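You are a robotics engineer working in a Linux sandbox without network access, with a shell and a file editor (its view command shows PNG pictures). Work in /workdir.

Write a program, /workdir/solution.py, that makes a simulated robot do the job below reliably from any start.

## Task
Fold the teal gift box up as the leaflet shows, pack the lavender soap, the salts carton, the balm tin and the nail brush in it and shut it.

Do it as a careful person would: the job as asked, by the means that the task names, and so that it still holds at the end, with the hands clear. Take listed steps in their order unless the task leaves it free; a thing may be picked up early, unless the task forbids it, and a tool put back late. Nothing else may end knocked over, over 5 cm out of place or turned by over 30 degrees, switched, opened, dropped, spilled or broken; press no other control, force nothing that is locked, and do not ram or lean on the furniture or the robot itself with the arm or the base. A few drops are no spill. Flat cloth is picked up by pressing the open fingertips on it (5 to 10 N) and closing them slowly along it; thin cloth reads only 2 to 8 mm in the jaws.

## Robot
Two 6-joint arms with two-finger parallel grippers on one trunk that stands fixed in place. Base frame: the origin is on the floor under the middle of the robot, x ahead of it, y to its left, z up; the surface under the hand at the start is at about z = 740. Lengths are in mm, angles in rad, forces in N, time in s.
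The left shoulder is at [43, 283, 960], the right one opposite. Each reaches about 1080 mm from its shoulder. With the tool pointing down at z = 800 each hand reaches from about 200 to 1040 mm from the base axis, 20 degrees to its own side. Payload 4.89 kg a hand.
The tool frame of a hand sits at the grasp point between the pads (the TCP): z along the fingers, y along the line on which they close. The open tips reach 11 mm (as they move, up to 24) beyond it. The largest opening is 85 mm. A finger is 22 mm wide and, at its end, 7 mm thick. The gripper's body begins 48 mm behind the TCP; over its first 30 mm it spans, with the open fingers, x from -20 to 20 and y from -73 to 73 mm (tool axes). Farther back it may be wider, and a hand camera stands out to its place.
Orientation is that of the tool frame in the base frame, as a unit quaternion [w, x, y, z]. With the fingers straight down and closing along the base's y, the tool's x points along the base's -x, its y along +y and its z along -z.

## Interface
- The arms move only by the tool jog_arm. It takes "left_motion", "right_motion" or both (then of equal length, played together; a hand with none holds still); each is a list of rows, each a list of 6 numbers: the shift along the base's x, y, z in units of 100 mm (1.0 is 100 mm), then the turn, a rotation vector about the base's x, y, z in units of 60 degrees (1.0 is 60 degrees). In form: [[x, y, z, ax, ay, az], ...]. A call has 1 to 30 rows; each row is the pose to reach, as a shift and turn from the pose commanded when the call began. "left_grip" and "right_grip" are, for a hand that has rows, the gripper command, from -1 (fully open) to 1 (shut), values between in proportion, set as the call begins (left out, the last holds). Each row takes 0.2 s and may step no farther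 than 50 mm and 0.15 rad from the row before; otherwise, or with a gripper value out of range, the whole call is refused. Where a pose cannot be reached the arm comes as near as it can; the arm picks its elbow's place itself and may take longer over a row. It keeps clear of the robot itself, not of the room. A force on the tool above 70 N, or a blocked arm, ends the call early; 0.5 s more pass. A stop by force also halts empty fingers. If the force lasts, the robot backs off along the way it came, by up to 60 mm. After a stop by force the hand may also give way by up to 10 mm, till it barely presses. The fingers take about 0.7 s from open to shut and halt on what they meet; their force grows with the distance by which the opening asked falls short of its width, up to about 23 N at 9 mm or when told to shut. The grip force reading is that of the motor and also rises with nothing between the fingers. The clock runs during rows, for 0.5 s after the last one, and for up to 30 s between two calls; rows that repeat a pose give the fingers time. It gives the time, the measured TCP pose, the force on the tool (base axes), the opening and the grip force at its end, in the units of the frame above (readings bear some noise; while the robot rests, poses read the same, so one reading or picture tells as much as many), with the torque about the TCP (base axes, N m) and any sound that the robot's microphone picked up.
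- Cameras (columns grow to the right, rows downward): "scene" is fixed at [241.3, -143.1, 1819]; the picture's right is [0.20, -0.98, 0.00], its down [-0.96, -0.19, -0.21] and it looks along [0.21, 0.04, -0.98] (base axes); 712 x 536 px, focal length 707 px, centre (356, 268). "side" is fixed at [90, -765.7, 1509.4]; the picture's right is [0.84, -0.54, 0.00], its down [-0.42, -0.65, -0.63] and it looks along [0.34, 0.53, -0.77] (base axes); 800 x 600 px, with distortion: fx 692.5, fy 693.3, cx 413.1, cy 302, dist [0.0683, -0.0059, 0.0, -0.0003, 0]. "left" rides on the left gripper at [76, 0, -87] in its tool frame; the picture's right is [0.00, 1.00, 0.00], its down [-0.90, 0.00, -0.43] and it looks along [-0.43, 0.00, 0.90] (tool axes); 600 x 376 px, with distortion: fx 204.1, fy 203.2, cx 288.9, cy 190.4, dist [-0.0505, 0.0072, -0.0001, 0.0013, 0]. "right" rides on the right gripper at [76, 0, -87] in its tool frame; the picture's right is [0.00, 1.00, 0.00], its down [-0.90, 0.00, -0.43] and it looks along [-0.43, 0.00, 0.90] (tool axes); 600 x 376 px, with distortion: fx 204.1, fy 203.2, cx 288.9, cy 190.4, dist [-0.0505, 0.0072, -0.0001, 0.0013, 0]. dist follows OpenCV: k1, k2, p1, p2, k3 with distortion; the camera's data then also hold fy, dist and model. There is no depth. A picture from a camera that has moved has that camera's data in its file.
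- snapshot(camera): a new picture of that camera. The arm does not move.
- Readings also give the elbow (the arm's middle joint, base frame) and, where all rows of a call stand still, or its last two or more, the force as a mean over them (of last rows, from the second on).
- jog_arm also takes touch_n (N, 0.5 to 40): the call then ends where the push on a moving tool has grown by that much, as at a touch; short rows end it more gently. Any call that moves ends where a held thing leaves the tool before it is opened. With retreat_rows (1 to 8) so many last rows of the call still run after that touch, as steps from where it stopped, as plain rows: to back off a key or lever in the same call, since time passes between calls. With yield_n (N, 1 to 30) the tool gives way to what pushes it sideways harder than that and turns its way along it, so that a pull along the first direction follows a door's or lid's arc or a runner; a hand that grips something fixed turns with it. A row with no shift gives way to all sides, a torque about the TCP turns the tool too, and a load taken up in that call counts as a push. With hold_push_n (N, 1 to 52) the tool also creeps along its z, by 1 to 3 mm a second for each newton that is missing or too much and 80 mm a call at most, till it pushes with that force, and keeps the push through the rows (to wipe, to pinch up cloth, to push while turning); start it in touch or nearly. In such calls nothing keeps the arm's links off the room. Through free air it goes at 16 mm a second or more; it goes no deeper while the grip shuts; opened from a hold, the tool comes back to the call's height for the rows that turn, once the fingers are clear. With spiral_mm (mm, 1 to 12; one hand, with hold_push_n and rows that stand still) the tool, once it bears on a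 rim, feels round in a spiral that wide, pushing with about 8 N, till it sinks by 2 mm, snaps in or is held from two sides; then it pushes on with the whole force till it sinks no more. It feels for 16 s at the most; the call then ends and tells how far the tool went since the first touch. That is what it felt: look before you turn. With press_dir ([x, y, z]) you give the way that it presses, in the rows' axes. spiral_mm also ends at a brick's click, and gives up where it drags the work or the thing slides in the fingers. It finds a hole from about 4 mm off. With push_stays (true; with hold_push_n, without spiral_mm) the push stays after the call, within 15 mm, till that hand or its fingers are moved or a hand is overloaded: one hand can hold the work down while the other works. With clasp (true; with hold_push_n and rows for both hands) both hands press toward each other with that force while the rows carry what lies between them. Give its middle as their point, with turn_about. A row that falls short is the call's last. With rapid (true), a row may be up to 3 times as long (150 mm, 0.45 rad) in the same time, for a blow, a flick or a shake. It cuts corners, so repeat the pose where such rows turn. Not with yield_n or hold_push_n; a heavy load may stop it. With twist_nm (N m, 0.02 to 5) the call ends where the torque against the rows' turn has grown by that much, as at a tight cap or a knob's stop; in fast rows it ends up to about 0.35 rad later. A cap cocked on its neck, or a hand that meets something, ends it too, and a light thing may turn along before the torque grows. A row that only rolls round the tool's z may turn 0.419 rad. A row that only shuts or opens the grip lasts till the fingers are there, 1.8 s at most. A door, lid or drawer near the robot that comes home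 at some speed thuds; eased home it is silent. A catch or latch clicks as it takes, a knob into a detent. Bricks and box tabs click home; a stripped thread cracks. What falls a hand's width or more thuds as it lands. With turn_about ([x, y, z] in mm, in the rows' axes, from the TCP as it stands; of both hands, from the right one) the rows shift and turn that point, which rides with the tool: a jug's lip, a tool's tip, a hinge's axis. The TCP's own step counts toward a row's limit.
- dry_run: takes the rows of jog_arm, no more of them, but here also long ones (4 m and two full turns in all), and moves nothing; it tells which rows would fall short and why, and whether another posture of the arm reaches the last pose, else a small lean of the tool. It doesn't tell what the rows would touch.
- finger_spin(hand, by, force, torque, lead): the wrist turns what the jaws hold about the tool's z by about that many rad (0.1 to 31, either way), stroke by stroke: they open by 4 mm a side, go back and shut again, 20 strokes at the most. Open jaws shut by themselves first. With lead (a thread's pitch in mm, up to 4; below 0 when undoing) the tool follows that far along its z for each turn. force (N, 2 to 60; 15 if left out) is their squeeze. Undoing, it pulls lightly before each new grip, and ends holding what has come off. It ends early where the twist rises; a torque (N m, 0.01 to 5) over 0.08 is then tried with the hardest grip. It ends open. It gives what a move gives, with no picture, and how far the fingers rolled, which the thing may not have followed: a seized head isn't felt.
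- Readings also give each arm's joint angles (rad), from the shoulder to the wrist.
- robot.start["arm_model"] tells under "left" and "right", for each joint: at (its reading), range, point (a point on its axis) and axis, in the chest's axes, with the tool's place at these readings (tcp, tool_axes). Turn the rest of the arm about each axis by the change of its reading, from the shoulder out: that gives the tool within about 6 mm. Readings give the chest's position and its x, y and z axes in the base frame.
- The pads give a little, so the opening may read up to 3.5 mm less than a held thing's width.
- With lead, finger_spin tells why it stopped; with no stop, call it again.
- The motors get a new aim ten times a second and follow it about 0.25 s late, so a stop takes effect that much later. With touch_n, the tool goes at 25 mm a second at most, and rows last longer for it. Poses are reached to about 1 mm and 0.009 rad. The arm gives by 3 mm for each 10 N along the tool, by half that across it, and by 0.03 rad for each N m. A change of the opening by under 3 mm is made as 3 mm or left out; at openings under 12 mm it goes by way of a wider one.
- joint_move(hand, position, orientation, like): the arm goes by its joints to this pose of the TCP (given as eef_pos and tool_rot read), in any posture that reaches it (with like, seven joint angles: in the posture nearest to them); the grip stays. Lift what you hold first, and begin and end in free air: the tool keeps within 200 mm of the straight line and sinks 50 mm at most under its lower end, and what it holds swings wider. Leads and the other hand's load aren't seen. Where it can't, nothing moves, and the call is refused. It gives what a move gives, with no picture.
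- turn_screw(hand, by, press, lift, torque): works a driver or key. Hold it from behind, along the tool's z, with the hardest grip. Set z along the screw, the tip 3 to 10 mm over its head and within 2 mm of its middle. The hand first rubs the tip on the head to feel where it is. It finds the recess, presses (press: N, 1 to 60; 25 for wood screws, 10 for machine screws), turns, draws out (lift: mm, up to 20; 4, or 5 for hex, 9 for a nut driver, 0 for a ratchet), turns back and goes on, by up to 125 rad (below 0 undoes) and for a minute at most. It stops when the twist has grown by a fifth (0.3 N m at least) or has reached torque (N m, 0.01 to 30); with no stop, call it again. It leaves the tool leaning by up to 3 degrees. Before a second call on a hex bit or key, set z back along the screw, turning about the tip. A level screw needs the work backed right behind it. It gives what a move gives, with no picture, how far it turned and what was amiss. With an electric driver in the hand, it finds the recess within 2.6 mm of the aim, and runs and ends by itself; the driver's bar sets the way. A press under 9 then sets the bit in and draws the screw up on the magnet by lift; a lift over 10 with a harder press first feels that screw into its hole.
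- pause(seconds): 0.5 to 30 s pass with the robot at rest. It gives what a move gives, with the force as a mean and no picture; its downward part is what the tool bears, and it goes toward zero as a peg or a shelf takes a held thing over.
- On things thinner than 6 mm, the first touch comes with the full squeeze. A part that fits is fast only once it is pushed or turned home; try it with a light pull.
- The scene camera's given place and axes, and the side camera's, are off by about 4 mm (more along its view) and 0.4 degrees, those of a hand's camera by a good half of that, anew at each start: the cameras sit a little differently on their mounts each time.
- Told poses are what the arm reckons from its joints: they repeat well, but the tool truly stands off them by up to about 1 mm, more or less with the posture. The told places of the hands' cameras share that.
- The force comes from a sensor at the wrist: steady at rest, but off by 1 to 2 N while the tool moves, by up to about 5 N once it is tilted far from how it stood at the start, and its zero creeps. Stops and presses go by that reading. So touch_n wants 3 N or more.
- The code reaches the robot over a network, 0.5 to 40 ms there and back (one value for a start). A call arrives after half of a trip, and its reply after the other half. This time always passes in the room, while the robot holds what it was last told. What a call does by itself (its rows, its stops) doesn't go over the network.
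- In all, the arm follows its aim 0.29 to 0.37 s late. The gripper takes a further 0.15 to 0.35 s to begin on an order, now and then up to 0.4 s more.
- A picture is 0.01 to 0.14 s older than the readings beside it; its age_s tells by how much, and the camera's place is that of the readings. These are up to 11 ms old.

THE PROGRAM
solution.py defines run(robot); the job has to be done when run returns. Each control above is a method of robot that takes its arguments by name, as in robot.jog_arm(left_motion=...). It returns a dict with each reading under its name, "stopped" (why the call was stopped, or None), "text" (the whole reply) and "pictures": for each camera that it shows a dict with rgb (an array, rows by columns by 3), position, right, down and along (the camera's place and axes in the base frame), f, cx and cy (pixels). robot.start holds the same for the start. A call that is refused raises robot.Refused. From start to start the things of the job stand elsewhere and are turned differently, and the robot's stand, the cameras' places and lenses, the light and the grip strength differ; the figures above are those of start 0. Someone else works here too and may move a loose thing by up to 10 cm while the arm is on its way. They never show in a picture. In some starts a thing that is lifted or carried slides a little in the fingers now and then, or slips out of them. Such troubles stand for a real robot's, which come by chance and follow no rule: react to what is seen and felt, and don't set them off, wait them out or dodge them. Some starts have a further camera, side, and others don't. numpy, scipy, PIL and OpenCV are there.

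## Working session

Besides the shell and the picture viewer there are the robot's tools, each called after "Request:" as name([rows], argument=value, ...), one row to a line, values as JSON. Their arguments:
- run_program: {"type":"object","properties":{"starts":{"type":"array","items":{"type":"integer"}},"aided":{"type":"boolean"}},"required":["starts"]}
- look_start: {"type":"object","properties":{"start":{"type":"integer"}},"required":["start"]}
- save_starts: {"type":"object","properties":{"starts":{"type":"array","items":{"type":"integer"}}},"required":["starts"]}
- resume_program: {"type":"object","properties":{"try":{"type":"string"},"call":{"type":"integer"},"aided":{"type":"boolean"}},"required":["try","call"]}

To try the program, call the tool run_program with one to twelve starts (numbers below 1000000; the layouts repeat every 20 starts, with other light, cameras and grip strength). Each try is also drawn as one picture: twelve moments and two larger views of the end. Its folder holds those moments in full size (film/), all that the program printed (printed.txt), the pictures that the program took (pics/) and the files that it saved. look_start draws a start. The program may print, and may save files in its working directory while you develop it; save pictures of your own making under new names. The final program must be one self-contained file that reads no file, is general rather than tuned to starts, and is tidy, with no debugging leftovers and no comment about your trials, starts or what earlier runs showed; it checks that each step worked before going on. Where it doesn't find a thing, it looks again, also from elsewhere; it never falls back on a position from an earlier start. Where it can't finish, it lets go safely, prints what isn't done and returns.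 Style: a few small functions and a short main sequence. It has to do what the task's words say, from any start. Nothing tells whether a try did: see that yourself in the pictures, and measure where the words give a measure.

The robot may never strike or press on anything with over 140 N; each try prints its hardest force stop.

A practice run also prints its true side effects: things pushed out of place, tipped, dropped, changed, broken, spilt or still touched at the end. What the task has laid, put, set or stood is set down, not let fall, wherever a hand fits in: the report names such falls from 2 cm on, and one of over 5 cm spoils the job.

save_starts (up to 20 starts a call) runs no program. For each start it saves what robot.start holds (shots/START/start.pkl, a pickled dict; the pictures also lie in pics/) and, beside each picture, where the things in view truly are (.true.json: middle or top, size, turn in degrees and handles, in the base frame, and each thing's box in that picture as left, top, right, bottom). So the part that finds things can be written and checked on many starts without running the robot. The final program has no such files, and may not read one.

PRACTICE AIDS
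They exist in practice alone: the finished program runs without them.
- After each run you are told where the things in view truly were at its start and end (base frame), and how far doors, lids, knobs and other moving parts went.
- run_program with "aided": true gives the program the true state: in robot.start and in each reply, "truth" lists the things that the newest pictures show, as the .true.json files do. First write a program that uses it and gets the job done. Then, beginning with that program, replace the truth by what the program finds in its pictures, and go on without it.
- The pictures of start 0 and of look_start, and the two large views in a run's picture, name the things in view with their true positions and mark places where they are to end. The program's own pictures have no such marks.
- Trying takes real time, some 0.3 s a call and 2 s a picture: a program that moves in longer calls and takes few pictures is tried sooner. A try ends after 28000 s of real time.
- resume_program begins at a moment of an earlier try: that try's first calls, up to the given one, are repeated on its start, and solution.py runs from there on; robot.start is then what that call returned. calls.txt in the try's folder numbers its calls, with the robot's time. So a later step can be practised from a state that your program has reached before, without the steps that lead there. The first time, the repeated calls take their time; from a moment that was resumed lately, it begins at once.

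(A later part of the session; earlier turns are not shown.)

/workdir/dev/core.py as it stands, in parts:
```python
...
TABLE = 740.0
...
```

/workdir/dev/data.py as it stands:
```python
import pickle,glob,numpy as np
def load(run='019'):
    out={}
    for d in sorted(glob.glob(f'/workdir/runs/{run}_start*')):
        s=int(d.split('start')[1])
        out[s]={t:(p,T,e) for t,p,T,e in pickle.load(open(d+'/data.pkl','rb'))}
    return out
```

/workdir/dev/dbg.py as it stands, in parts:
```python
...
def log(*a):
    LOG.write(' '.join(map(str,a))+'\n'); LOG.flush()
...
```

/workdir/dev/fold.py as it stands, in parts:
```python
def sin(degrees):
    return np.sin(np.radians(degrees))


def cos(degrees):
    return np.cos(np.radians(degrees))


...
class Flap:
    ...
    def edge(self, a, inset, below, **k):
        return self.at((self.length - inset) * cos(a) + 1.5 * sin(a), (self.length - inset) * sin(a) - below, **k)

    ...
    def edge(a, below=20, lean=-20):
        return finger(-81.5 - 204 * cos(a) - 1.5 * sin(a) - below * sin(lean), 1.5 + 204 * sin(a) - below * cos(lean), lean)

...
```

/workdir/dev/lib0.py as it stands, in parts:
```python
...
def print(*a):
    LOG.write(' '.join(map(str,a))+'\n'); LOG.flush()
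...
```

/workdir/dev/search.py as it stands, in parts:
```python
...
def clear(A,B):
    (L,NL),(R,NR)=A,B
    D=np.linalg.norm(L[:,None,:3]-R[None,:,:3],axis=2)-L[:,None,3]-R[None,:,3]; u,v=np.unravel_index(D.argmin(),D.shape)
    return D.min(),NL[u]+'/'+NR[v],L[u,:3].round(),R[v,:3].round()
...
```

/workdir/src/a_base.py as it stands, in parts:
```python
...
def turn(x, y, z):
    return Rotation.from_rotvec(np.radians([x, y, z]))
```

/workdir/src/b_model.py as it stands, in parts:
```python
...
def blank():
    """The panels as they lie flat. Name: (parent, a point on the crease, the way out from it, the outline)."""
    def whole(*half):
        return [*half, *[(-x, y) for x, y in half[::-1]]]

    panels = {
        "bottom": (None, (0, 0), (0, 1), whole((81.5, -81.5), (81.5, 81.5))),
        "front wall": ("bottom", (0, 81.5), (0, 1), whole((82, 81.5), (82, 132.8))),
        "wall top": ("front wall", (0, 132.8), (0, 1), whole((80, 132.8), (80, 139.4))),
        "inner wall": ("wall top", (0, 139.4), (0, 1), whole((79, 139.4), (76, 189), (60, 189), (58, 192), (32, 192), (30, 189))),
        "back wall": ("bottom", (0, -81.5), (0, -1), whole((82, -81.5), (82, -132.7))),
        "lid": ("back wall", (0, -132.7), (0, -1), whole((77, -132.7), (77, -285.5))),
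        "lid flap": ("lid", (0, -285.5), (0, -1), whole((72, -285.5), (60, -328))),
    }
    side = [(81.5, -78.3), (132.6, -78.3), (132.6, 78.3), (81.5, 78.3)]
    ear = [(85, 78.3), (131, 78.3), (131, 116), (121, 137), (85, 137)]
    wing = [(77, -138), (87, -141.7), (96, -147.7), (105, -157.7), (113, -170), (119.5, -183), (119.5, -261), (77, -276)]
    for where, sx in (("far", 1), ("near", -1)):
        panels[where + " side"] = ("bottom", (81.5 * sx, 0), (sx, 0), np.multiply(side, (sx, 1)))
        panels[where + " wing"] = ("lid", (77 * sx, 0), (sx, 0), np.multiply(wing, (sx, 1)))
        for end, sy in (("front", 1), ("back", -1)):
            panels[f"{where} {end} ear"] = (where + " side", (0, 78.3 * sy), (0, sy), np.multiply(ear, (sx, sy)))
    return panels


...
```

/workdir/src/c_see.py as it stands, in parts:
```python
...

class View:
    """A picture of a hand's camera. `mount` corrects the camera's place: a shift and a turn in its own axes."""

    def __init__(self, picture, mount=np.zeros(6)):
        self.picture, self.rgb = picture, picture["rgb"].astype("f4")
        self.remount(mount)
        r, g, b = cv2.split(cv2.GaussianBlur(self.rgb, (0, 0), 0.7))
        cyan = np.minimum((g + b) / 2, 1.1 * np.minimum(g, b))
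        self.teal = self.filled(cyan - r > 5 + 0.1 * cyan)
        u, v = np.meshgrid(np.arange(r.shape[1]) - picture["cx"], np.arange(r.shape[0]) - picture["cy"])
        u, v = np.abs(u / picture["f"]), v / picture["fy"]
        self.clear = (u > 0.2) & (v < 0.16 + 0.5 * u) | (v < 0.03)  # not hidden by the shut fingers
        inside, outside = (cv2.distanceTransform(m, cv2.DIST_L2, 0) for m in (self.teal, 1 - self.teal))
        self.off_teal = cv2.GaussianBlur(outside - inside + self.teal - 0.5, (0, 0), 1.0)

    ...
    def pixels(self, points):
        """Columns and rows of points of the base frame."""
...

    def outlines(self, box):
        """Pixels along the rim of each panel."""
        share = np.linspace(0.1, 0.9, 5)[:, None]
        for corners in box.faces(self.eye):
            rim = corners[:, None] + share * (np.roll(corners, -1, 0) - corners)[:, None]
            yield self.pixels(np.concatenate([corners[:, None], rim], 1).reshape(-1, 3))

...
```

View /workdir/v/m.png

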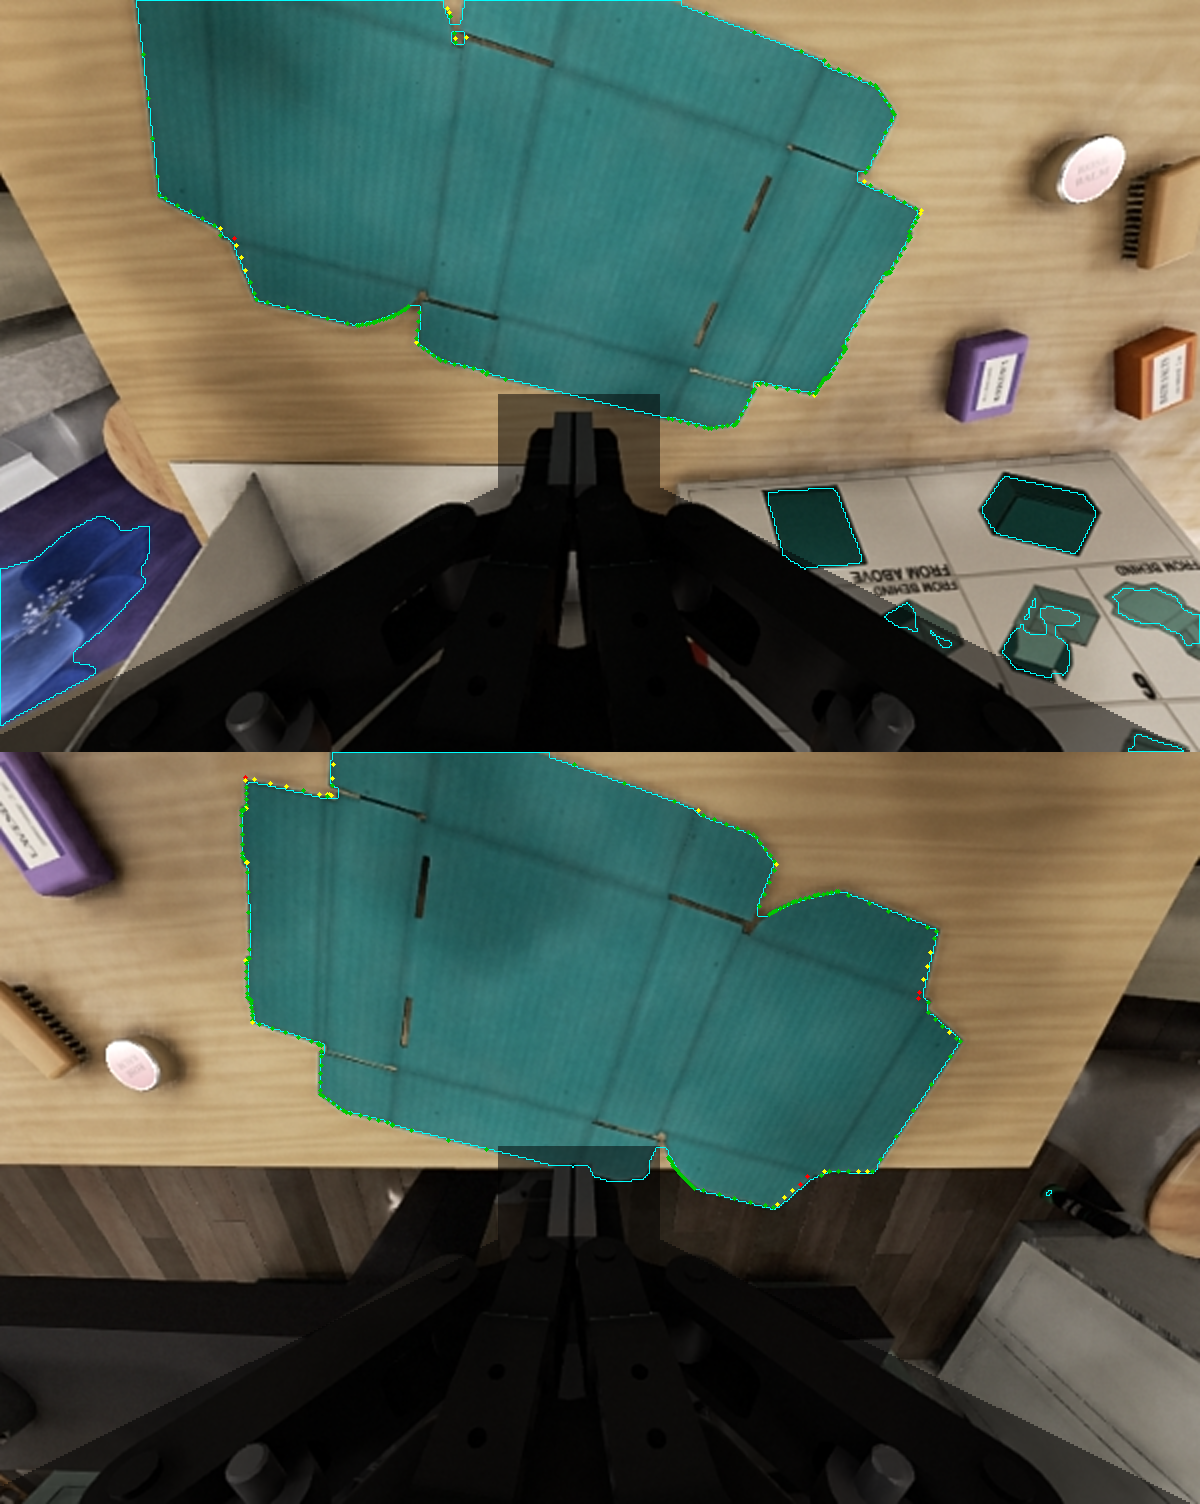

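```bash
cd /workdir && cat > dev/t2.py <<'EOF'
from t1 import *
D=load(); F=pickle.load(open('/tmp/fits.pkl','rb'))
acc=0;n=0
for (s,d),(b,m) in zip(D.items(),F):
    box=Box(*b,dict.fromkeys(PANELS,0.))
    X,Y=np.meshgrid(np.arange(-150,150,1/3),np.arange(-340,205,1/3),indexing='ij')
    P=np.stack([X,Y,X*0+3],-1)@turn(0,0,box.yaw).as_matrix().T+[box.x,box.y,740]
    for k in 'abc':
        v=View(d[k][0],m); px=v.pixels(P).astype('f4')
        w=cv2.remap(v.clear.astype('f4'),px,None,cv2.INTER_LINEAR)[...,None]
        acc=acc+cv2.remap(v.rgb,px,None,cv2.INTER_CUBIC)*w; n=n+w
    tr=d['a'][1]['teal gift box']; tr=np.array([*tr['centre'][:2],tr['yaw']%360-180])
    for ks in (('a','b'),('survey','a','b')):
        V=[View(d[k][0]) for k in ks]; bb,mm,q=fit(V,box,dict(x=30,y=30,yaw=10),np.zeros(6)); print(np.array([bb.x,bb.y,bb.yaw])-b,mm-m,end=' ')
    print()
im=np.clip(acc/np.maximum(n,1e-3),0,255).astype('u1')[:,:,::-1].copy()
for name,(_,_,_,o) in PANELS.items():
    o=np.array(o,float); cv2.polylines(im,[np.int32(np.c_[(o[:,1]+340)*3,(o[:,0]+150)*3]*16)],True,(0,0,255),1,cv2.LINE_AA,4)
cv2.imwrite('/workdir/v/m.png',im)
EOF
cd dev && python3 t2.py
```

```text
[-0.26 -0.4   0.13] [ 0.77 -0.51  0.06  0.04  0.04  0.08] [-0.08 -0.18  0.08] [ 0.81 -0.68 -0.26  0.09  0.08  0.08] 
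[-0.16 -0.22  0.  ] [ 1.04 -0.37  0.03  0.04  0.12  0.03] [-0.01 -0.26 -0.08] [ 1.45 -0.41  0.05  0.02  0.18 -0.02] 
[ 0.09 -0.09 -0.01] [-0.45  0.13  0.06 -0.04 -0.03 -0.02] [-0.12 -0.02  0.05] [-0.81  0.25 -0.22  0.   -0.1   0.03] 
[-0.05 -0.33  0.01] [-0.1  -0.78 -0.25  0.07  0.   -0.  ] [ 0.15 -0.58 -0.01] [-0.25 -0.85 -0.07  0.05 -0.03  0.01] 
[-0.01 -0.06  0.1 ] [-0.09 -0.05 -0.02 -0.01 -0.04  0.09] [-0.    0.09 -0.04] [ 0.36  0.11 -0.06  0.02  0.04  0.05] 
[-0.18 -0.15  0.05] [ 0.24 -0.3  -0.    0.02  0.    0.01] [-0.24 -0.12  0.07] [ 0.27  0.11  0.01 -0.02 -0.01  0.02] 
[-0.11  0.02  0.1 ] [ 0.23 -0.01 -0.06  0.    0.01  0.08] [-0.31  0.13  0.1 ] [-0.22 -0.02  0.01  0.03 -0.04  0.09] 
[ 0.06 -0.13  0.02] [-0.5  -0.15 -0.    0.01 -0.05 -0.01] [ 0.08 -0.04 -0.05] [-0.16 -0.56 -0.51  0.06 -0.01 -0.02] 
[ 0.02 -0.18  0.01] [-0.05 -0.27  0.01  0.02  0.   -0.02] [-0.19 -0.17  0.07] [ 0.08  0.01 -0.09  0.01 -0.    0.03] 
[-0.17 -0.24  0.04] [-0.18 -0.36  0.17  0.02 -0.03  0.01] [-0.1  -0.25  0.03] [ 0.34 -0.39  0.15  0.02  0.02  0.04] 
```

View /workdir/v/m.png

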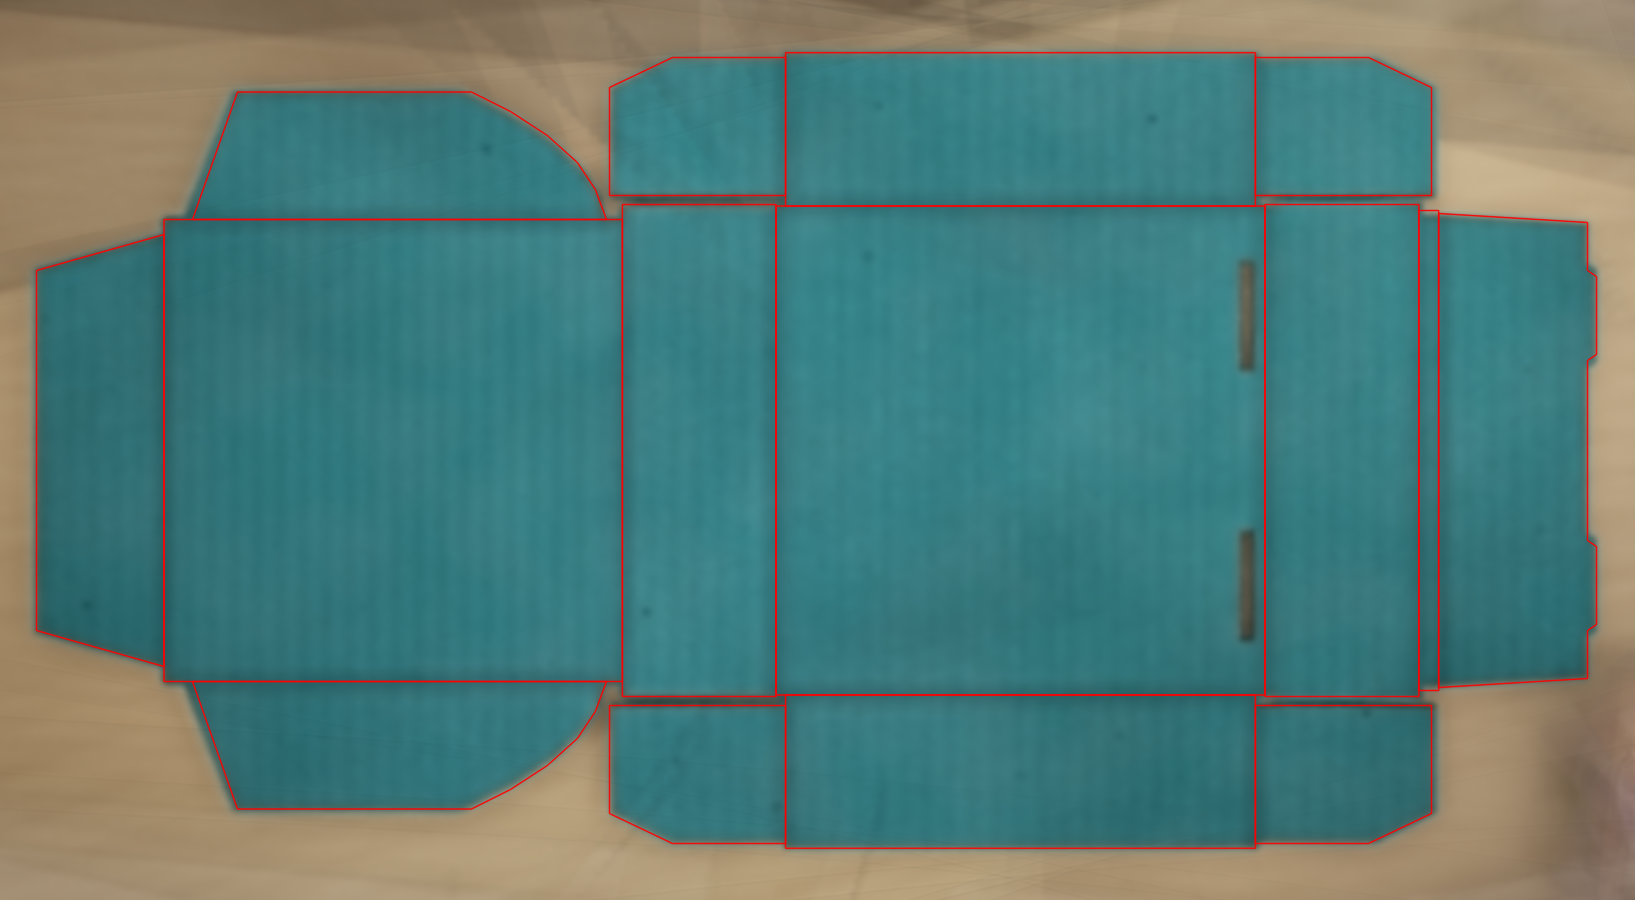

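```bash
cd /workdir && sed -i 's/(119.5, -261), (77, -276)/(119.5, -262), (77, -278.5)/' src/b_model.py && python3 - <<'EOF'
s=open('src/c_see.py').read()
s=s.replace('''    def outlines(self, box):''','''    def plan(self, x, y, z, half, grain):
        """The picture laid flat at this height round (x, y), `grain` mm a pixel; black where it shows nothing."""
        steps = np.arange(-half, half + 1, grain)
        xs, ys = np.meshgrid(x + steps, y + steps)
        at = self.pixels(np.dstack([xs, ys, np.full(xs.shape, TABLE + z)])).astype("f4")
        return cv2.remap(self.rgb * self.clear[..., None], at, None, cv2.INTER_LINEAR), xs, ys

    def outlines(self, box):''')
open('src/c_see.py','w').write(s)
EOF
cat > dev/t3.py <<'EOF'
from t1 import *
D=load(); F=pickle.load(open('/tmp/fits.pkl','rb'))
IT=('lavender soap','salts carton','balm tin','nail brush')
for (s,d),(b,m) in zip(D.items(),F):
    print(s,end=' ')
    for n,off in zip(IT,(31,32,0,0)):
        t=d[n][1][n]; v=View(d[n][0],m); a=t['yaw']
        im,xs,ys=v.plan(*t['centre'][:2],t['size'][2],60,1)
        u=(xs-t['centre'][0])*cos(a)+(ys-t['centre'][1])*sin(a); w=-(xs-t['centre'][0])*sin(a)+(ys-t['centre'][1])*cos(a)
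        sel=(abs(abs(u)-off)<(1.5 if off else 14))&(abs(w)<12)
        c=np.median(im[sel],0); wood=np.median(im.reshape(-1,3),0)
        print(np.int32(c),end=' ')
    print('wood',np.int32(wood))
rows=[]
for (s,d),(b,m) in zip(D.items(),F):
    e=d['items'][2]; v=View(d['items'][0],m); im,xs,ys=v.plan(e+190,200,18,260,1.5); rows.append(im[:,:,::-1].astype('u1'))
cv2.imwrite('/workdir/v/m.png',np.vstack([np.hstack(rows[:5]),np.hstack(rows[5:])]))
EOF
cd dev && python3 t3.py
```

```text
20 [75 59 85] [84 50 25] [224 150 167] [186 150 102] wood [164 134  93]
21 [80 66 98] [100  70  41] [228 158 187] [195 164 126] wood [165 134 104]
22 [59 50 78] [86 61 35] [186 140 164] [171 153 112] wood [157 142 110]
25 [59 47 77] [98 64 37] [185 122 147] [171 136  95] wood [155 128  97]
27 [65 54 83] [92 64 40] [196 144 166] [0 0 0] wood [101  96  73]
29 [72 55 80] [106  71  39] [226 150 171] [205 166 122] wood [181 145 109]
31 [76 66 94] [108  82  51] [223 174 199] [192 173 133] wood [145 147 126]
33 [72 56 83] [92 55 29] [212 138 161] [0 0 0] wood [57 51 46]
36 [61 45 71] [86 55 29] [203 130 149] [180 138  96] wood [102  76  57]
38 [69 55 82] [105  79  46] [209 151 173] [191 168 125] wood [177 156 118]
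```

View /workdir/v/m.png

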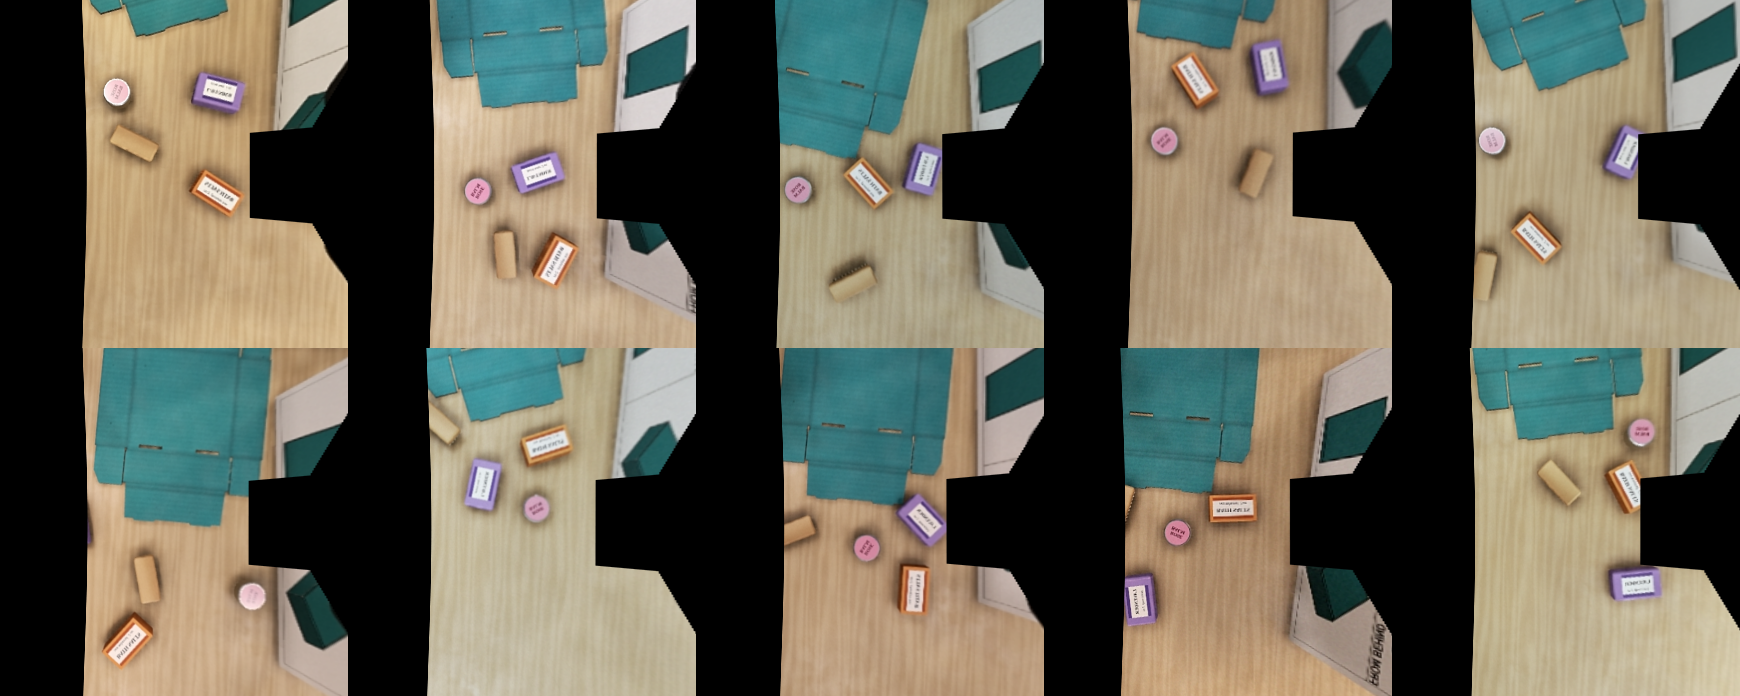

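```bash
cd /workdir && cat > dev/t3.py <<'EOF'
from t1 import *
D=load(); F=pickle.load(open('/tmp/fits.pkl','rb'))
IT=('lavender soap','salts carton','balm tin','nail brush')
for (s,d),(b,m) in zip(D.items(),F):
    print(s,end=' ')
    for n,off in zip(IT,(32,33,0,0)):
        t=d[n][1][n]; v=View(d[n][0],m); v.clear[:]=1; a=t['yaw']
        im,xs,ys=v.plan(*t['centre'][:2],t['size'][2],60,1)
        u=(xs-t['centre'][0])*cos(a)+(ys-t['centre'][1])*sin(a); w=-(xs-t['centre'][0])*sin(a)+(ys-t['centre'][1])*cos(a)
        sel=(abs(abs(u)-off)<(1.5 if off else 14))&(abs(w)<12)
        c=np.median(im[sel],0); wood=np.median(im.reshape(-1,3),0)
        print(np.int32(c),np.round(cv2.cvtColor(c[None,None]/255,cv2.COLOR_RGB2HSV)[0,0,:2],2),end=' ')
    print('wood',np.int32(wood),np.round(cv2.cvtColor(wood[None,None]/255,cv2.COLOR_RGB2HSV)[0,0,:2],2))
rows=[]
for n in IT:
  row=[]
  for (s,d),(b,m) in zip(D.items(),F):
    t=d[n][1][n]; v=View(d['survey'][0],m); v.clear[:]=1; im,xs,ys=v.plan(*t['centre'][:2],t['size'][2],60,.7); row.append(im[:,:,::-1].astype('u1'))
  rows.append(np.hstack(row))
cv2.imwrite('/workdir/v/m.png',np.vstack(rows))
EOF
cd dev && python3 t3.py
```

```text
20 [151 120 170] [276.86   0.3 ] [195 129  73] [27.67  0.62] [224 150 167] [346.48   0.33] [186 150 102] [34.25  0.45] wood [175 144 105] [34.05  0.4 ]
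21 [161 132 195] [268.07   0.32] [204 143  88] [28.71  0.57] [228 158 187] [335.22   0.31] [195 164 126] [33.18  0.35] wood [182 153 122] [31.33  0.33]
22 [136 118 173] [259.74   0.32] [179 135  86] [31.75  0.52] [186 140 164] [329.02   0.25] [171 153 112] [41.35  0.34] wood [163 150 117] [42.9   0.28]
25 [133 107 167] [265.77   0.36] [196 134  85] [26.44  0.57] [185 122 147] [336.59   0.34] [171 136  96] [32.08  0.44] wood [168 141 107] [33.26  0.36]
27 [138 118 173] [262.27   0.32] [184 139  86] [32.26  0.53] [196 144 166] [334.24   0.26] [165 144 105] [38.74  0.36] wood [151 133 103] [37.34  0.32]
29 [169 134 179] [285.87   0.25] [215 147  87] [28.21  0.59] [226 150 171] [343.22   0.34] [206 167 123] [32.18  0.4 ] wood [191 157 120] [31.68  0.37]
31 [160 142 192] [261.71   0.26] [218 170 108] [33.73  0.5 ] [223 174 199] [329.98   0.22] [192 174 134] [41.06  0.3 ] wood [177 163 137] [38.49  0.23]
33 [145 112 166] [276.25   0.32] [199 128  76] [25.26  0.62] [212 138 161] [341.33   0.35] [204 159 114] [30.36  0.44] wood [191 152 115] [28.72  0.4 ]
36 [133 100 149] [279.65   0.33] [176 108  62] [24.33  0.65] [203 130 149] [344.12   0.36] [180 138  96] [29.68  0.47] wood [136 116  88] [33.99  0.35]
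38 [157 131 191] [265.96   0.31] [216 162 100] [32.29  0.54] [209 151 173] [336.75   0.28] [192 171 130] [39.87  0.32] wood [185 168 132] [40.59  0.29]
```

View /workdir/v/m.png

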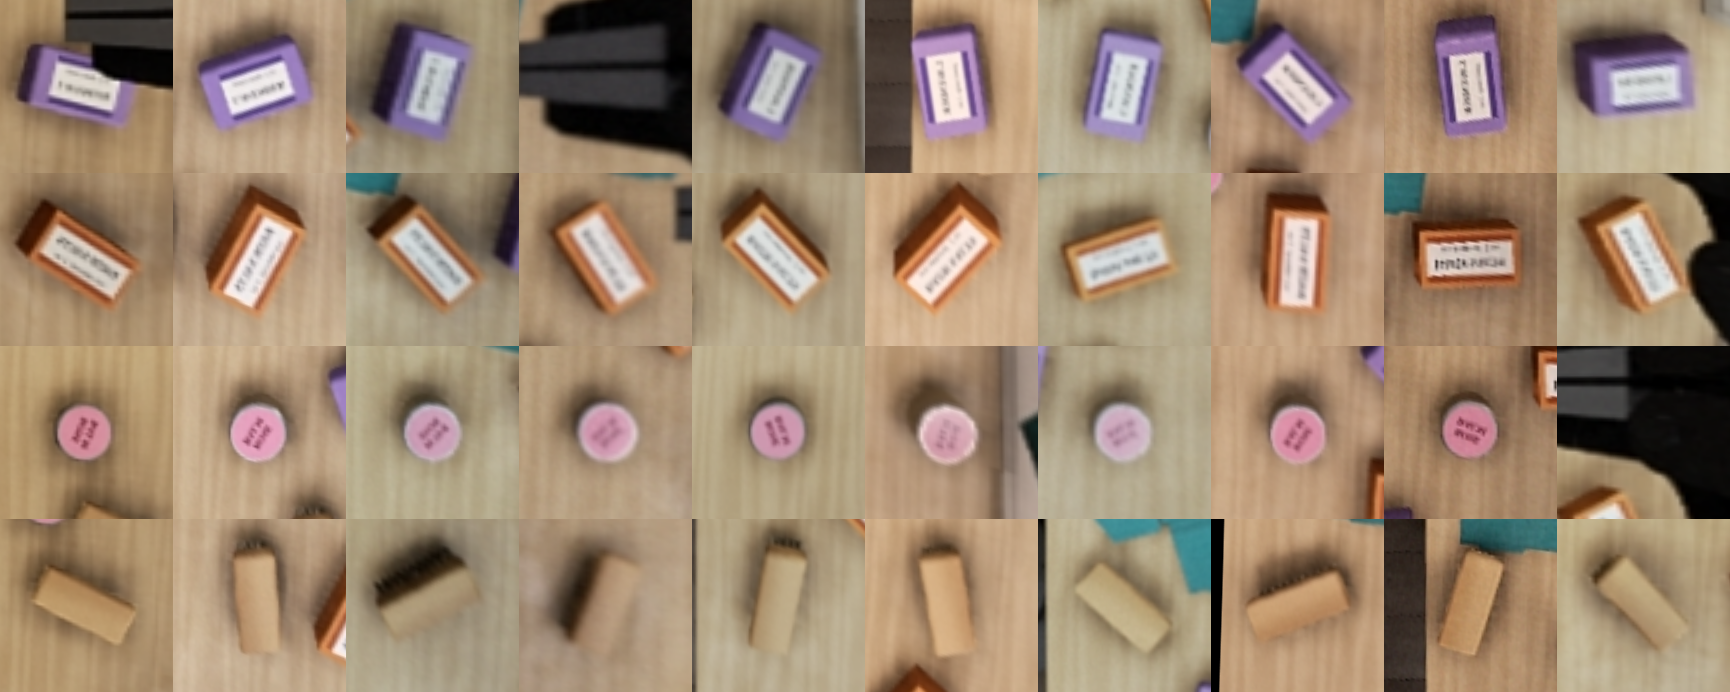

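```bash
cd /workdir && cat > src/d_things.py <<'EOF'


def shades(rgb):
    """For each thing: where the picture has its colour, and a shade that falls by 1 or more at its rim."""
    hue, saturation, value = cv2.split(cv2.cvtColor(rgb, cv2.COLOR_RGB2HSV))
    r, g, b = cv2.split(np.log(rgb + 8))
    white = (saturation < 0.2) & (value > 100)
    wood = (abs(hue - 35) < 17) & (abs(saturation - 0.36) < 0.2) & (value > 90)
    orange = (hue < 36) & (saturation > 0.42) & (value > 50)
    purple = (abs(hue - 272) < 28) & (saturation > 0.15) & (value > 40)
    pink = ((hue > 305) | (hue < 8)) & (saturation > 0.06) & (saturation < 0.6) & (value > 90)
    return {"soap": (purple | white, purple * 1.3), "salts carton": (orange | white, np.clip(r - g, 0.1, 0.6) * orange / 0.2),
            "balm tin": (pink, pink * 1.3), "nail brush": (wood, (r + g) / 0.36)}


def spot(view, name, x, y, half, grain):
    """The best match for a thing within `half` of (x, y): its score (1 at best), x, y and heading."""
    length, width, height = THINGS[name][:3]
    rgb, xs, ys = view.plan(x, y, height * (0.5 if name in ("soap", "salts carton") else 1), half + 50, grain)
    colour, shade = (np.float32(layer) for layer in shades(rgb)[name])
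    across, down = np.meshgrid(*[np.arange(-48 // grain, 48 // grain + 1) * grain] * 2)

    def mean(layer, patch):
        return cv2.filter2D(layer, -1, np.float32(patch / patch.sum()))

    def band(off, low, high):
        return np.clip((np.minimum(off - low, high - off)) / grain + 0.5, 0, 1)

    best = (0, x, y, 0)
    for heading in range(0, 1 if length == width else 180, int(3 * grain)):
        u, v = across * cos(heading) + down * sin(heading), down * cos(heading) - across * sin(heading)
        score = 0
        for off, side in ((s * a - size / 2, abs(b) < other * 0.35) for s in (-1, 1)
                          for a, size, b, other in ((u, length, v, width), (v, width, u, length))):
            score += np.tanh(1.5 * (mean(shade, side * band(off, -6, 0)) - mean(shade, side * band(off, 0, 7)))) / 4
        score *= mean(colour, (abs(u) < length * 0.35) & (abs(v) < width * 0.35)) ** 2
        score[np.maximum(abs(xs - x), abs(ys - y)) > half] = 0
        at = score.argmax()
        best = max(best, (score.flat[at], xs.flat[at], ys.flat[at], heading))
    return best


def table_edge(view):
    """The x of the table's near edge."""
    rgb, xs, _ = view.plan(*view.eye[:2], 0, 200, 1)
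    wood = (rgb[..., 0] > 95) & (rgb[..., 0] - rgb[..., 2] > 20)
    share = wood.mean(0)
    return xs[0, np.argmax(share > 0.4 * share.max())]
EOF
cat > dev/t4.py <<'EOF'
from t1 import *
THINGS={"soap":(72,44,21),"salts carton":(70,40,20),"balm tin":(38,38,19),"nail brush":(70,30,21)}
exec(open('/workdir/src/d_things.py').read())
D=load(); F=pickle.load(open('/tmp/fits.pkl','rb'))
np.set_printoptions(precision=1)
for (s,d),(b,m) in zip(D.items(),F):
    e=d['a'][2]; print(s,'edge',e,table_edge(View(d['survey'][0],m))); t0=time.time()
    for n in THINGS:
        tn='lavender soap' if n=='soap' else n; t=d[tn][1][tn]; o=f'  {n:13}'
        def err(r): return ' %.2f(%.0f,%.0f,%.0f)'%(r[0],r[1]-t['centre'][0],r[2]-t['centre'][1],0 if 'tin' in n else (r[3]-t['yaw']+90)%180-90)
        v=View(d[tn][0],m); v.clear[:]=1; o+=err(spot(v,n,*t['centre'][:2],40,1))
        for k in ('survey','items'):
            v=View(d[k][0],m); o+=' |'+err(spot(v,n,e+190,200,200,2))
            px=np.int32(v.pixels(np.array(t['centre']))); c=np.zeros(v.clear.shape,'u1'); cv2.circle(c,tuple(px),32,1,-1)
            v.rgb=cv2.inpaint(v.picture['rgb'],c,3,cv2.INPAINT_TELEA).astype('f4'); r=spot(v,n,e+190,200,200,2); o+=' else %.2f'%r[0]+(err(r) if r[0]>.45 else '')
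        print(o)
    print(time.time()-t0)
EOF
cd dev && python3 t4.py
```

```text
20 edge 305 309.4615315127125
  soap          0.92(2,0,1) | 0.00(-24,10,-74) else 0.00 | 0.88(2,-2,-2) else 0.00
  salts carton  0.61(-16,-7,-2) | 0.58(-18,-12,4) else 0.56 0.56(-148,-92,58) | 0.55(-16,-10,-2) else 0.52 0.52(-114,-66,-2)
  balm tin      0.86(-1,0,0) | 0.87(-1,1,0) else 0.00 | 0.68(-1,-1,0) else 0.00
  nail brush    0.96(-1,1,4) | 0.95(-1,1,4) else 0.77 0.77(189,-11,4) | 0.98(1,3,-2) else 0.94 0.94(-53,-19,88)
26.119900465011597
21 edge 205 216.22012295767172
  soap          0.89(2,0,1) | 0.86(-1,3,1) else 0.00 | 0.93(1,1,1) else 0.00
  salts carton  0.66(-1,7,-1) | 0.57(-11,-11,26) else 0.01 | 0.56(1,-9,50) else 0.03
  balm tin      0.91(0,1,0) | 0.92(0,1,0) else 0.00 | 0.92(0,1,0) else 0.00
  nail brush    0.92(1,2,-1) | 0.95(129,-259,-25) else 0.95 0.95(129,-259,-25) | 0.87(1,-1,-1) else 0.78 0.78(139,-265,89)
23.332506895065308
22 edge 355 358.80699009208996
  soap          0.86(1,-1,-1) | 0.84(5,2,2) else 0.00 | 0.89(1,0,2) else 0.00
  salts carton  0.68(-5,-1,0) | 0.59(0,3,0) else 0.02 | 0.52(0,1,-12) else 0.01
  balm tin      0.87(0,1,0) | 0.91(0,1,0) else 0.00 | 0.89(0,1,0) else 0.00
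  nail brush    0.90(-1,1,-3) | 0.99(87,-233,33) else 0.99 0.99(87,-233,33) | 0.91(-73,-185,21) else 0.91 0.91(-73,-185,21)
29.496710300445557
25 edge 355 360.1205485157978
  soap          0.84(0,-3,-1) | 0.00(-77,162,-79) else 0.00 | 0.77(3,-2,-1) else 0.00
  salts carton  0.63(-3,-3,0) | 0.39(1,-4,15) else 0.06 | 0.55(5,4,-3) else 0.26
  balm tin      0.91(1,1,0) | 0.92(1,0,0) else 0.00 | 0.92(1,0,0) else 0.00
  nail brush    0.95(2,1,2) | 0.87(22,-58,-82) else 0.76 0.76(-110,-196,80) | 0.93(-160,-182,-82) else 0.93 0.93(-160,-182,-82)
28.815560817718506
27 edge 255 259.5569172708428
  soap          0.87(0,-2,0) | 0.77(2,1,0) else 0.00 | 0.81(0,-1,-6) else 0.00
  salts carton  0.67(-6,-2,-1) | 0.50(-9,-7,2) else 0.01 | 0.57(-7,-5,2) else 0.01
  balm tin      0.89(0,0,0) | 0.92(0,0,0) else 0.00 | 0.75(0,0,0) else 0.00
  nail brush    0.90(0,0,-2) | 0.77(187,-291,-17) else 0.77 0.77(187,-291,-17) | 0.96(1,-3,7) else 0.85 0.85(-3,-305,-5)
27.38180923461914
29 edge 255 258.6818724534858
  soap          0.91(0,-2,0) | 0.92(-2,1,3) else 0.00 | 0.00(12,11,-87) else 0.00
  salts carton  0.59(-3,5,0) | 0.78(-14,-17,12) else 0.21 | 0.65(0,-25,30) else 0.55 0.55(16,-21,-60)
  balm tin      0.89(0,2,0) | 0.90(-2,2,0) else 0.01 | 0.81(0,0,0) else 0.00
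  nail brush    0.92(0,3,-2) | 0.95(-3,-1,4) else 0.89 0.89(-117,-151,64) | 0.99(-65,-127,-50) else 0.99 0.99(-65,-127,-50)
26.98931360244751
31 edge 255 259.88765905946707
  soap          0.88(1,0,0) | 0.93(0,2,0) else 0.00 | 0.93(0,0,0) else 0.04
  salts carton  0.64(-6,1,0) | 0.52(-3,1,0) else 0.00 | 0.48(-3,1,0) else 0.02
  balm tin      0.87(0,2,0) | 0.89(-1,1,0) else 0.03 | 0.92(-1,1,0) else 0.00
  nail brush    0.88(21,37,36) | 0.94(0,2,0) else 0.93 0.93(184,-26,-90) | 0.95(16,14,-84) else 0.88 0.88(14,58,-6)
29.148114681243896
33 edge 205 218.8000787067183
  soap          0.89(1,2,-1) | 0.83(1,3,2) else 0.00 | 0.91(1,1,2) else 0.00
  salts carton  0.59(1,5,-1) | 0.55(-201,-88,14) else 0.55 0.55(-201,-88,14) | 0.58(-15,-14,32) else 0.36
  balm tin      0.91(1,1,0) | 0.91(1,2,0) else 0.02 | 0.92(1,0,0) else 0.01
  nail brush    0.98(-39,-31,-30) | 0.89(-32,-215,-39) else 0.89 0.89(-32,-215,-39) | 1.00(8,-67,-57) else 0.99 0.99(8,-69,-51)
27.727894067764282
36 edge 255 502.49403091296233
  soap          0.93(-1,-1,1) | 0.77(-2,4,-5) else 0.00 | 0.90(-2,2,1) else 0.06
  salts carton  0.59(-19,-2,5) | 0.75(5,-26,8) else 0.54 0.54(-183,-4,-64) | 0.56(17,-8,68) else 0.34
  balm tin      0.85(-1,-1,0) | 0.92(0,-1,0) else 0.01 | 0.88(0,-1,0) else 0.00
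  nail brush    0.99(1,-2,1) | 0.97(-19,-60,-11) else 0.98 0.98(-19,-60,-23) | 0.90(35,72,43) else 0.90 0.90(35,72,43)
30.808583736419678
38 edge 355 360.6837031383158
  soap          0.90(4,-1,-1) | 0.82(5,4,-1) else 0.00 | 0.90(3,2,-1) else 0.00
  salts carton  0.66(0,-6,1) | 0.55(-6,4,10) else 0.01 | 0.50(-12,-14,46) else 0.21
  balm tin      0.88(1,-1,0) | 0.00(19,230,0) else 0.00 | 0.88(1,0,0) else 0.00
  nail brush    0.72(40,-39,34) | 0.88(-151,-141,73) else 0.88 0.88(-151,-141,73) | 0.97(1,1,1) else 0.95 0.95(-101,-91,-29)
25.113049030303955
```

```bash
cd /workdir && python3 - <<'EOF'
s=open('src/c_see.py').read()
s=s.replace('''        self.picture, self.rgb = picture, picture["rgb"].astype("f4")''','''        self.picture, self.rgb = picture, balanced(picture["rgb"].astype("f4"))''')
s=s.replace('''class View:''','''def balanced(rgb):
    """Takes out the camera's brightness and colour cast, by way of the table's wood."""
    hue, saturation, value = cv2.split(cv2.cvtColor(rgb, cv2.COLOR_RGB2HSV))
    wood = (abs(hue - 35) < 22) & (abs(saturation - 0.36) < 0.24) & (value > 0.5 * np.percentile(value, 95))
    return rgb * np.float32([180, 150, 112] / np.median(rgb[wood], 0)) if wood.any() else rgb


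class View:''')
open('src/c_see.py','w').write(s)
EOF
cat > src/d_things.py <<'EOF'


def colours(rgb):
    """Where a balanced picture has the colour of each thing."""
    hue, saturation, value = cv2.split(cv2.cvtColor(rgb, cv2.COLOR_RGB2HSV))
    return {"label": (saturation < 0.27) & (value > 120) & (abs(hue - 335) > 30),
            "soap": (abs(hue - 275) < 30) & (saturation > 0.15) & (value > 40),
            "salts carton": (hue < 31) & (saturation > 0.52) & (value > 50),
            "balm tin": ((hue > 310) | (hue < 12)) & (saturation > 0.08) & (saturation < 0.6) & (value > 100),
            "nail brush": (abs(hue - 34) < 9) & (abs(saturation - 0.44) < 0.2) & (value > 25)}


def spot(view, name, x, y, half, grain):
    """The best match for a thing within `half` of (x, y): its score (1 at best), x, y and heading."""
    length, width, height = THINGS[name][:3]
    labelled = name in ("soap", "salts carton")
    rgb, xs, ys = view.plan(x, y, height / 2 if labelled else height, half + 50, grain)
    found = colours(rgb)
    colour = np.float32(found[name])
    face = np.maximum(colour, found["label"]) if labelled else colour
    light = np.log(rgb.sum(2) + 20) * colour
    across, down = np.meshgrid(*[np.arange(-48 // grain, 48 // grain + 1) * grain] * 2)

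    def mean(layer, patch):
        return cv2.filter2D(layer, -1, np.float32(patch / patch.sum()))

    def contrast(off, side):
        inner, outer = (side * np.clip((3 - abs(off - middle)) / grain + 0.5, 0, 1) for middle in (-3, 3))
        within, beyond = mean(colour, inner), mean(colour, outer)
        if name != "nail brush":
            return within - beyond
        shadow = mean(light, inner) / (within + 1e-5) - mean(light, outer) / (beyond + 1e-5)  # as wooden as the table
        return within * beyond * np.tanh(shadow / 0.13)

    best = (0, x, y, 0)
    for heading in range(0, 1 if length == width else 180, int(3 * grain)):
        u, v = across * cos(heading) + down * sin(heading), down * cos(heading) - across * sin(heading)
        score = sum(contrast(s * u - length / 2, abs(v) < 0.35 * width) + contrast(s * v - width / 2, abs(u) < 0.35 * length)
                    for s in (-1, 1)) / 4 * mean(face, (abs(u) < 0.35 * length) & (abs(v) < 0.35 * width))
        score[np.maximum(abs(xs - x), abs(ys - y)) > half] = 0
        at = score.argmax()
        best = max(best, (score.flat[at], xs.flat[at], ys.flat[at], heading))
    return best


def table_edge(view):
    """The x of the table's near edge."""
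    rgb, xs, _ = view.plan(*view.eye[:2], 0, 200, 1)
    share = (colours(rgb)["nail brush"] & (rgb[..., 0] > 105)).mean(0)
    return xs[0, np.argmax(share > 0.4 * share.max())]
EOF
cd dev && sed -i 's/c=np.zeros(v.clear.shape,.u1.); cv2.circle(c,tuple(px),32,1,-1)/c=np.zeros(v.clear.shape,"u1"); cv2.circle(c,tuple(px),32,1,-1)/; s/v.rgb=cv2.inpaint(v.picture\[.rgb.\],c,3,cv2.INPAINT_TELEA).astype(.f4.)/v.rgb[c>0]=0/' t4.py && python3 t4.py
```

```text
20 edge 305 309.4615315127125
  soap          0.75(2,0,1) | 0.01(-22,-22,-74) else 0.00 | 0.64(2,-2,-2) else 0.00
  salts carton  0.49(-5,-1,1) | 0.43(-8,-2,4) else 0.05 | 0.39(-4,-4,4) else 0.02
  balm tin      0.69(-1,-1,0) | 0.79(-1,1,0) else 0.00 | 0.52(-1,1,0) else 0.01
  nail brush    0.95(-1,1,4) | 0.93(-1,1,4) else 0.52 0.52(-109,-47,34) | 0.97(1,3,-2) else 0.51 0.51(-47,57,88)
38.49305844306946
21 edge 205 216.22012295767172
  soap          0.76(2,0,1) | 0.67(-1,3,1) else 0.00 | 0.76(1,1,1) else 0.00
  salts carton  0.42(-1,4,2) | 0.39(-5,-7,2) else 0.01 | 0.31(-5,-5,2) else 0.04
  balm tin      0.69(0,1,0) | 0.71(0,1,0) else 0.04 | 0.75(0,1,0) else 0.03
  nail brush    0.90(1,2,-1) | 0.71(1,-3,-7) else 0.45 0.45(37,-67,-43) | 0.84(1,-1,-1) else 0.51 0.51(15,-63,-55)
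38.74441409111023
22 edge 355 358.80699009208996
  soap          0.73(1,0,-1) | 0.54(5,2,-4) else 0.00 | 0.73(1,0,2) else 0.00
  salts carton  0.49(-3,-2,0) | 0.34(-6,-7,0) else 0.06 | 0.30(-2,-3,0) else 0.04
  balm tin      0.65(0,1,0) | 0.67(0,1,0) else 0.12 | 0.69(0,1,0) else 0.04
  nail brush    0.89(-1,1,-3) | 0.63(-135,-195,69) else 0.63 0.63(-135,-195,69) | 0.66(-1,-3,-3) else 0.55 0.55(45,-195,75)
42.732781171798706
25 edge 355 361.1205485157978
  soap          0.61(1,-3,-1) | 0.00(-77,162,-79) else 0.00 | 0.58(3,-2,-1) else 0.00
  salts carton  0.47(-1,-3,0) | 0.27(-1,-22,-81) else 0.05 | 0.32(7,2,-3) else 0.09
  balm tin      0.74(1,1,0) | 0.72(1,0,0) else 0.00 | 0.72(1,0,0) else 0.03
  nail brush    0.94(2,1,2) | 0.59(6,-62,68) else 0.52 0.52(-222,-192,-52) | 0.86(0,0,2) else 0.54 0.54(-42,-154,-76)
41.813780307769775
27 edge 255 259.5569172708428
  soap          0.76(0,-2,0) | 0.57(2,1,0) else 0.00 | 0.61(0,-1,0) else 0.00
  salts carton  0.49(-3,-3,2) | 0.29(-17,-7,44) else 0.04 | 0.28(-7,-3,-4) else 0.04
  balm tin      0.67(0,0,0) | 0.72(0,0,0) else 0.06 | 0.45(-2,2,0) else 0.03
  nail brush    0.89(0,0,-2) | 0.68(1,-5,-5) else 0.62 0.62(-33,-249,-41) | 0.60(-1,-1,-5) else 0.45
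39.38556528091431
29 edge 255 259.6818724534858
  soap          0.74(0,-1,0) | 0.41(-4,1,3) else 0.00 | 0.00(34,9,-75) else 0.00
  salts carton  0.40(-2,3,0) | 0.38(-6,-11,0) else 0.03 | 0.37(-6,-11,0) else 0.06
  balm tin      0.65(0,1,0) | 0.38(-4,0,0) else 0.07 | 0.20(-4,4,0) else 0.00
  nail brush    0.90(0,3,-2) | 0.87(-3,1,4) else 0.67 0.67(-121,-169,-14) | 0.98(-1,1,4) else 0.50 0.50(-49,29,16)
43.88501524925232
31 edge 255 259.88765905946707
  soap          0.29(0,-6,0) | 0.14(4,6,0) else 0.00 | 0.16(-4,-2,0) else 0.00
  salts carton  0.36(-4,2,0) | 0.29(-3,7,0) else 0.01 | 0.32(-1,11,0) else 0.01
  balm tin      0.57(-1,1,0) | 0.35(-3,3,0) else 0.16 | 0.57(-3,1,0) else 0.15
  nail brush    0.82(-2,1,0) | 0.93(0,2,0) else 0.60 0.60(82,30,-24) | 0.65(136,90,-42) else 0.65 0.65(136,90,-42)
43.38037323951721
33 edge 205 218.8000787067183
  soap          0.70(0,1,-1) | 0.60(3,3,2) else 0.00 | 0.75(1,-1,2) else 0.00
  salts carton  0.46(0,3,-1) | 0.35(5,-6,-4) else 0.05 | 0.34(5,-4,-4) else 0.06
  balm tin      0.71(1,0,0) | 0.78(1,2,0) else 0.03 | 0.75(1,0,0) else 0.02
  nail brush    0.85(0,0,-3) | 0.66(0,-1,3) else 0.55 0.55(148,-1,81) | 0.65(10,-27,-87) else 0.60 0.60(154,5,-81)
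42.9813072681427
36 edge 255 506.49403091296233
  soap          0.81(0,-1,1) | 0.59(0,6,1) else 0.00 | 0.76(-2,2,1) else 0.00
  salts carton  0.41(-4,1,-1) | 0.34(-5,-10,2) else 0.02 | 0.26(-17,-12,-88) else 0.01
  balm tin      0.69(-1,-1,0) | 0.74(0,-1,0) else 0.02 | 0.76(0,-1,0) else 0.01
  nail brush    0.73(0,0,-2) | 0.83(1,0,-5) else 0.77 0.77(-13,82,7) | 0.66(31,56,-23) else 0.60 0.60(91,-2,79)
45.1034038066864
38 edge 355 361.6837031383158
  soap          0.80(5,-1,-1) | 0.20(13,8,5) else 0.00 | 0.48(5,2,-1) else 0.00
  salts carton  0.47(-4,-8,1) | 0.30(-4,6,4) else 0.04 | 0.30(-10,-8,-2) else 0.18
  balm tin      0.67(1,-1,0) | 0.22(11,232,0) else 0.22 | 0.67(1,0,0) else 0.06
  nail brush    0.67(1,-1,-2) | 0.54(23,-5,-59) else 0.54 0.54(-151,-129,13) | 0.97(1,1,1) else 0.62 0.62(67,-47,-77)
41.13399624824524
```

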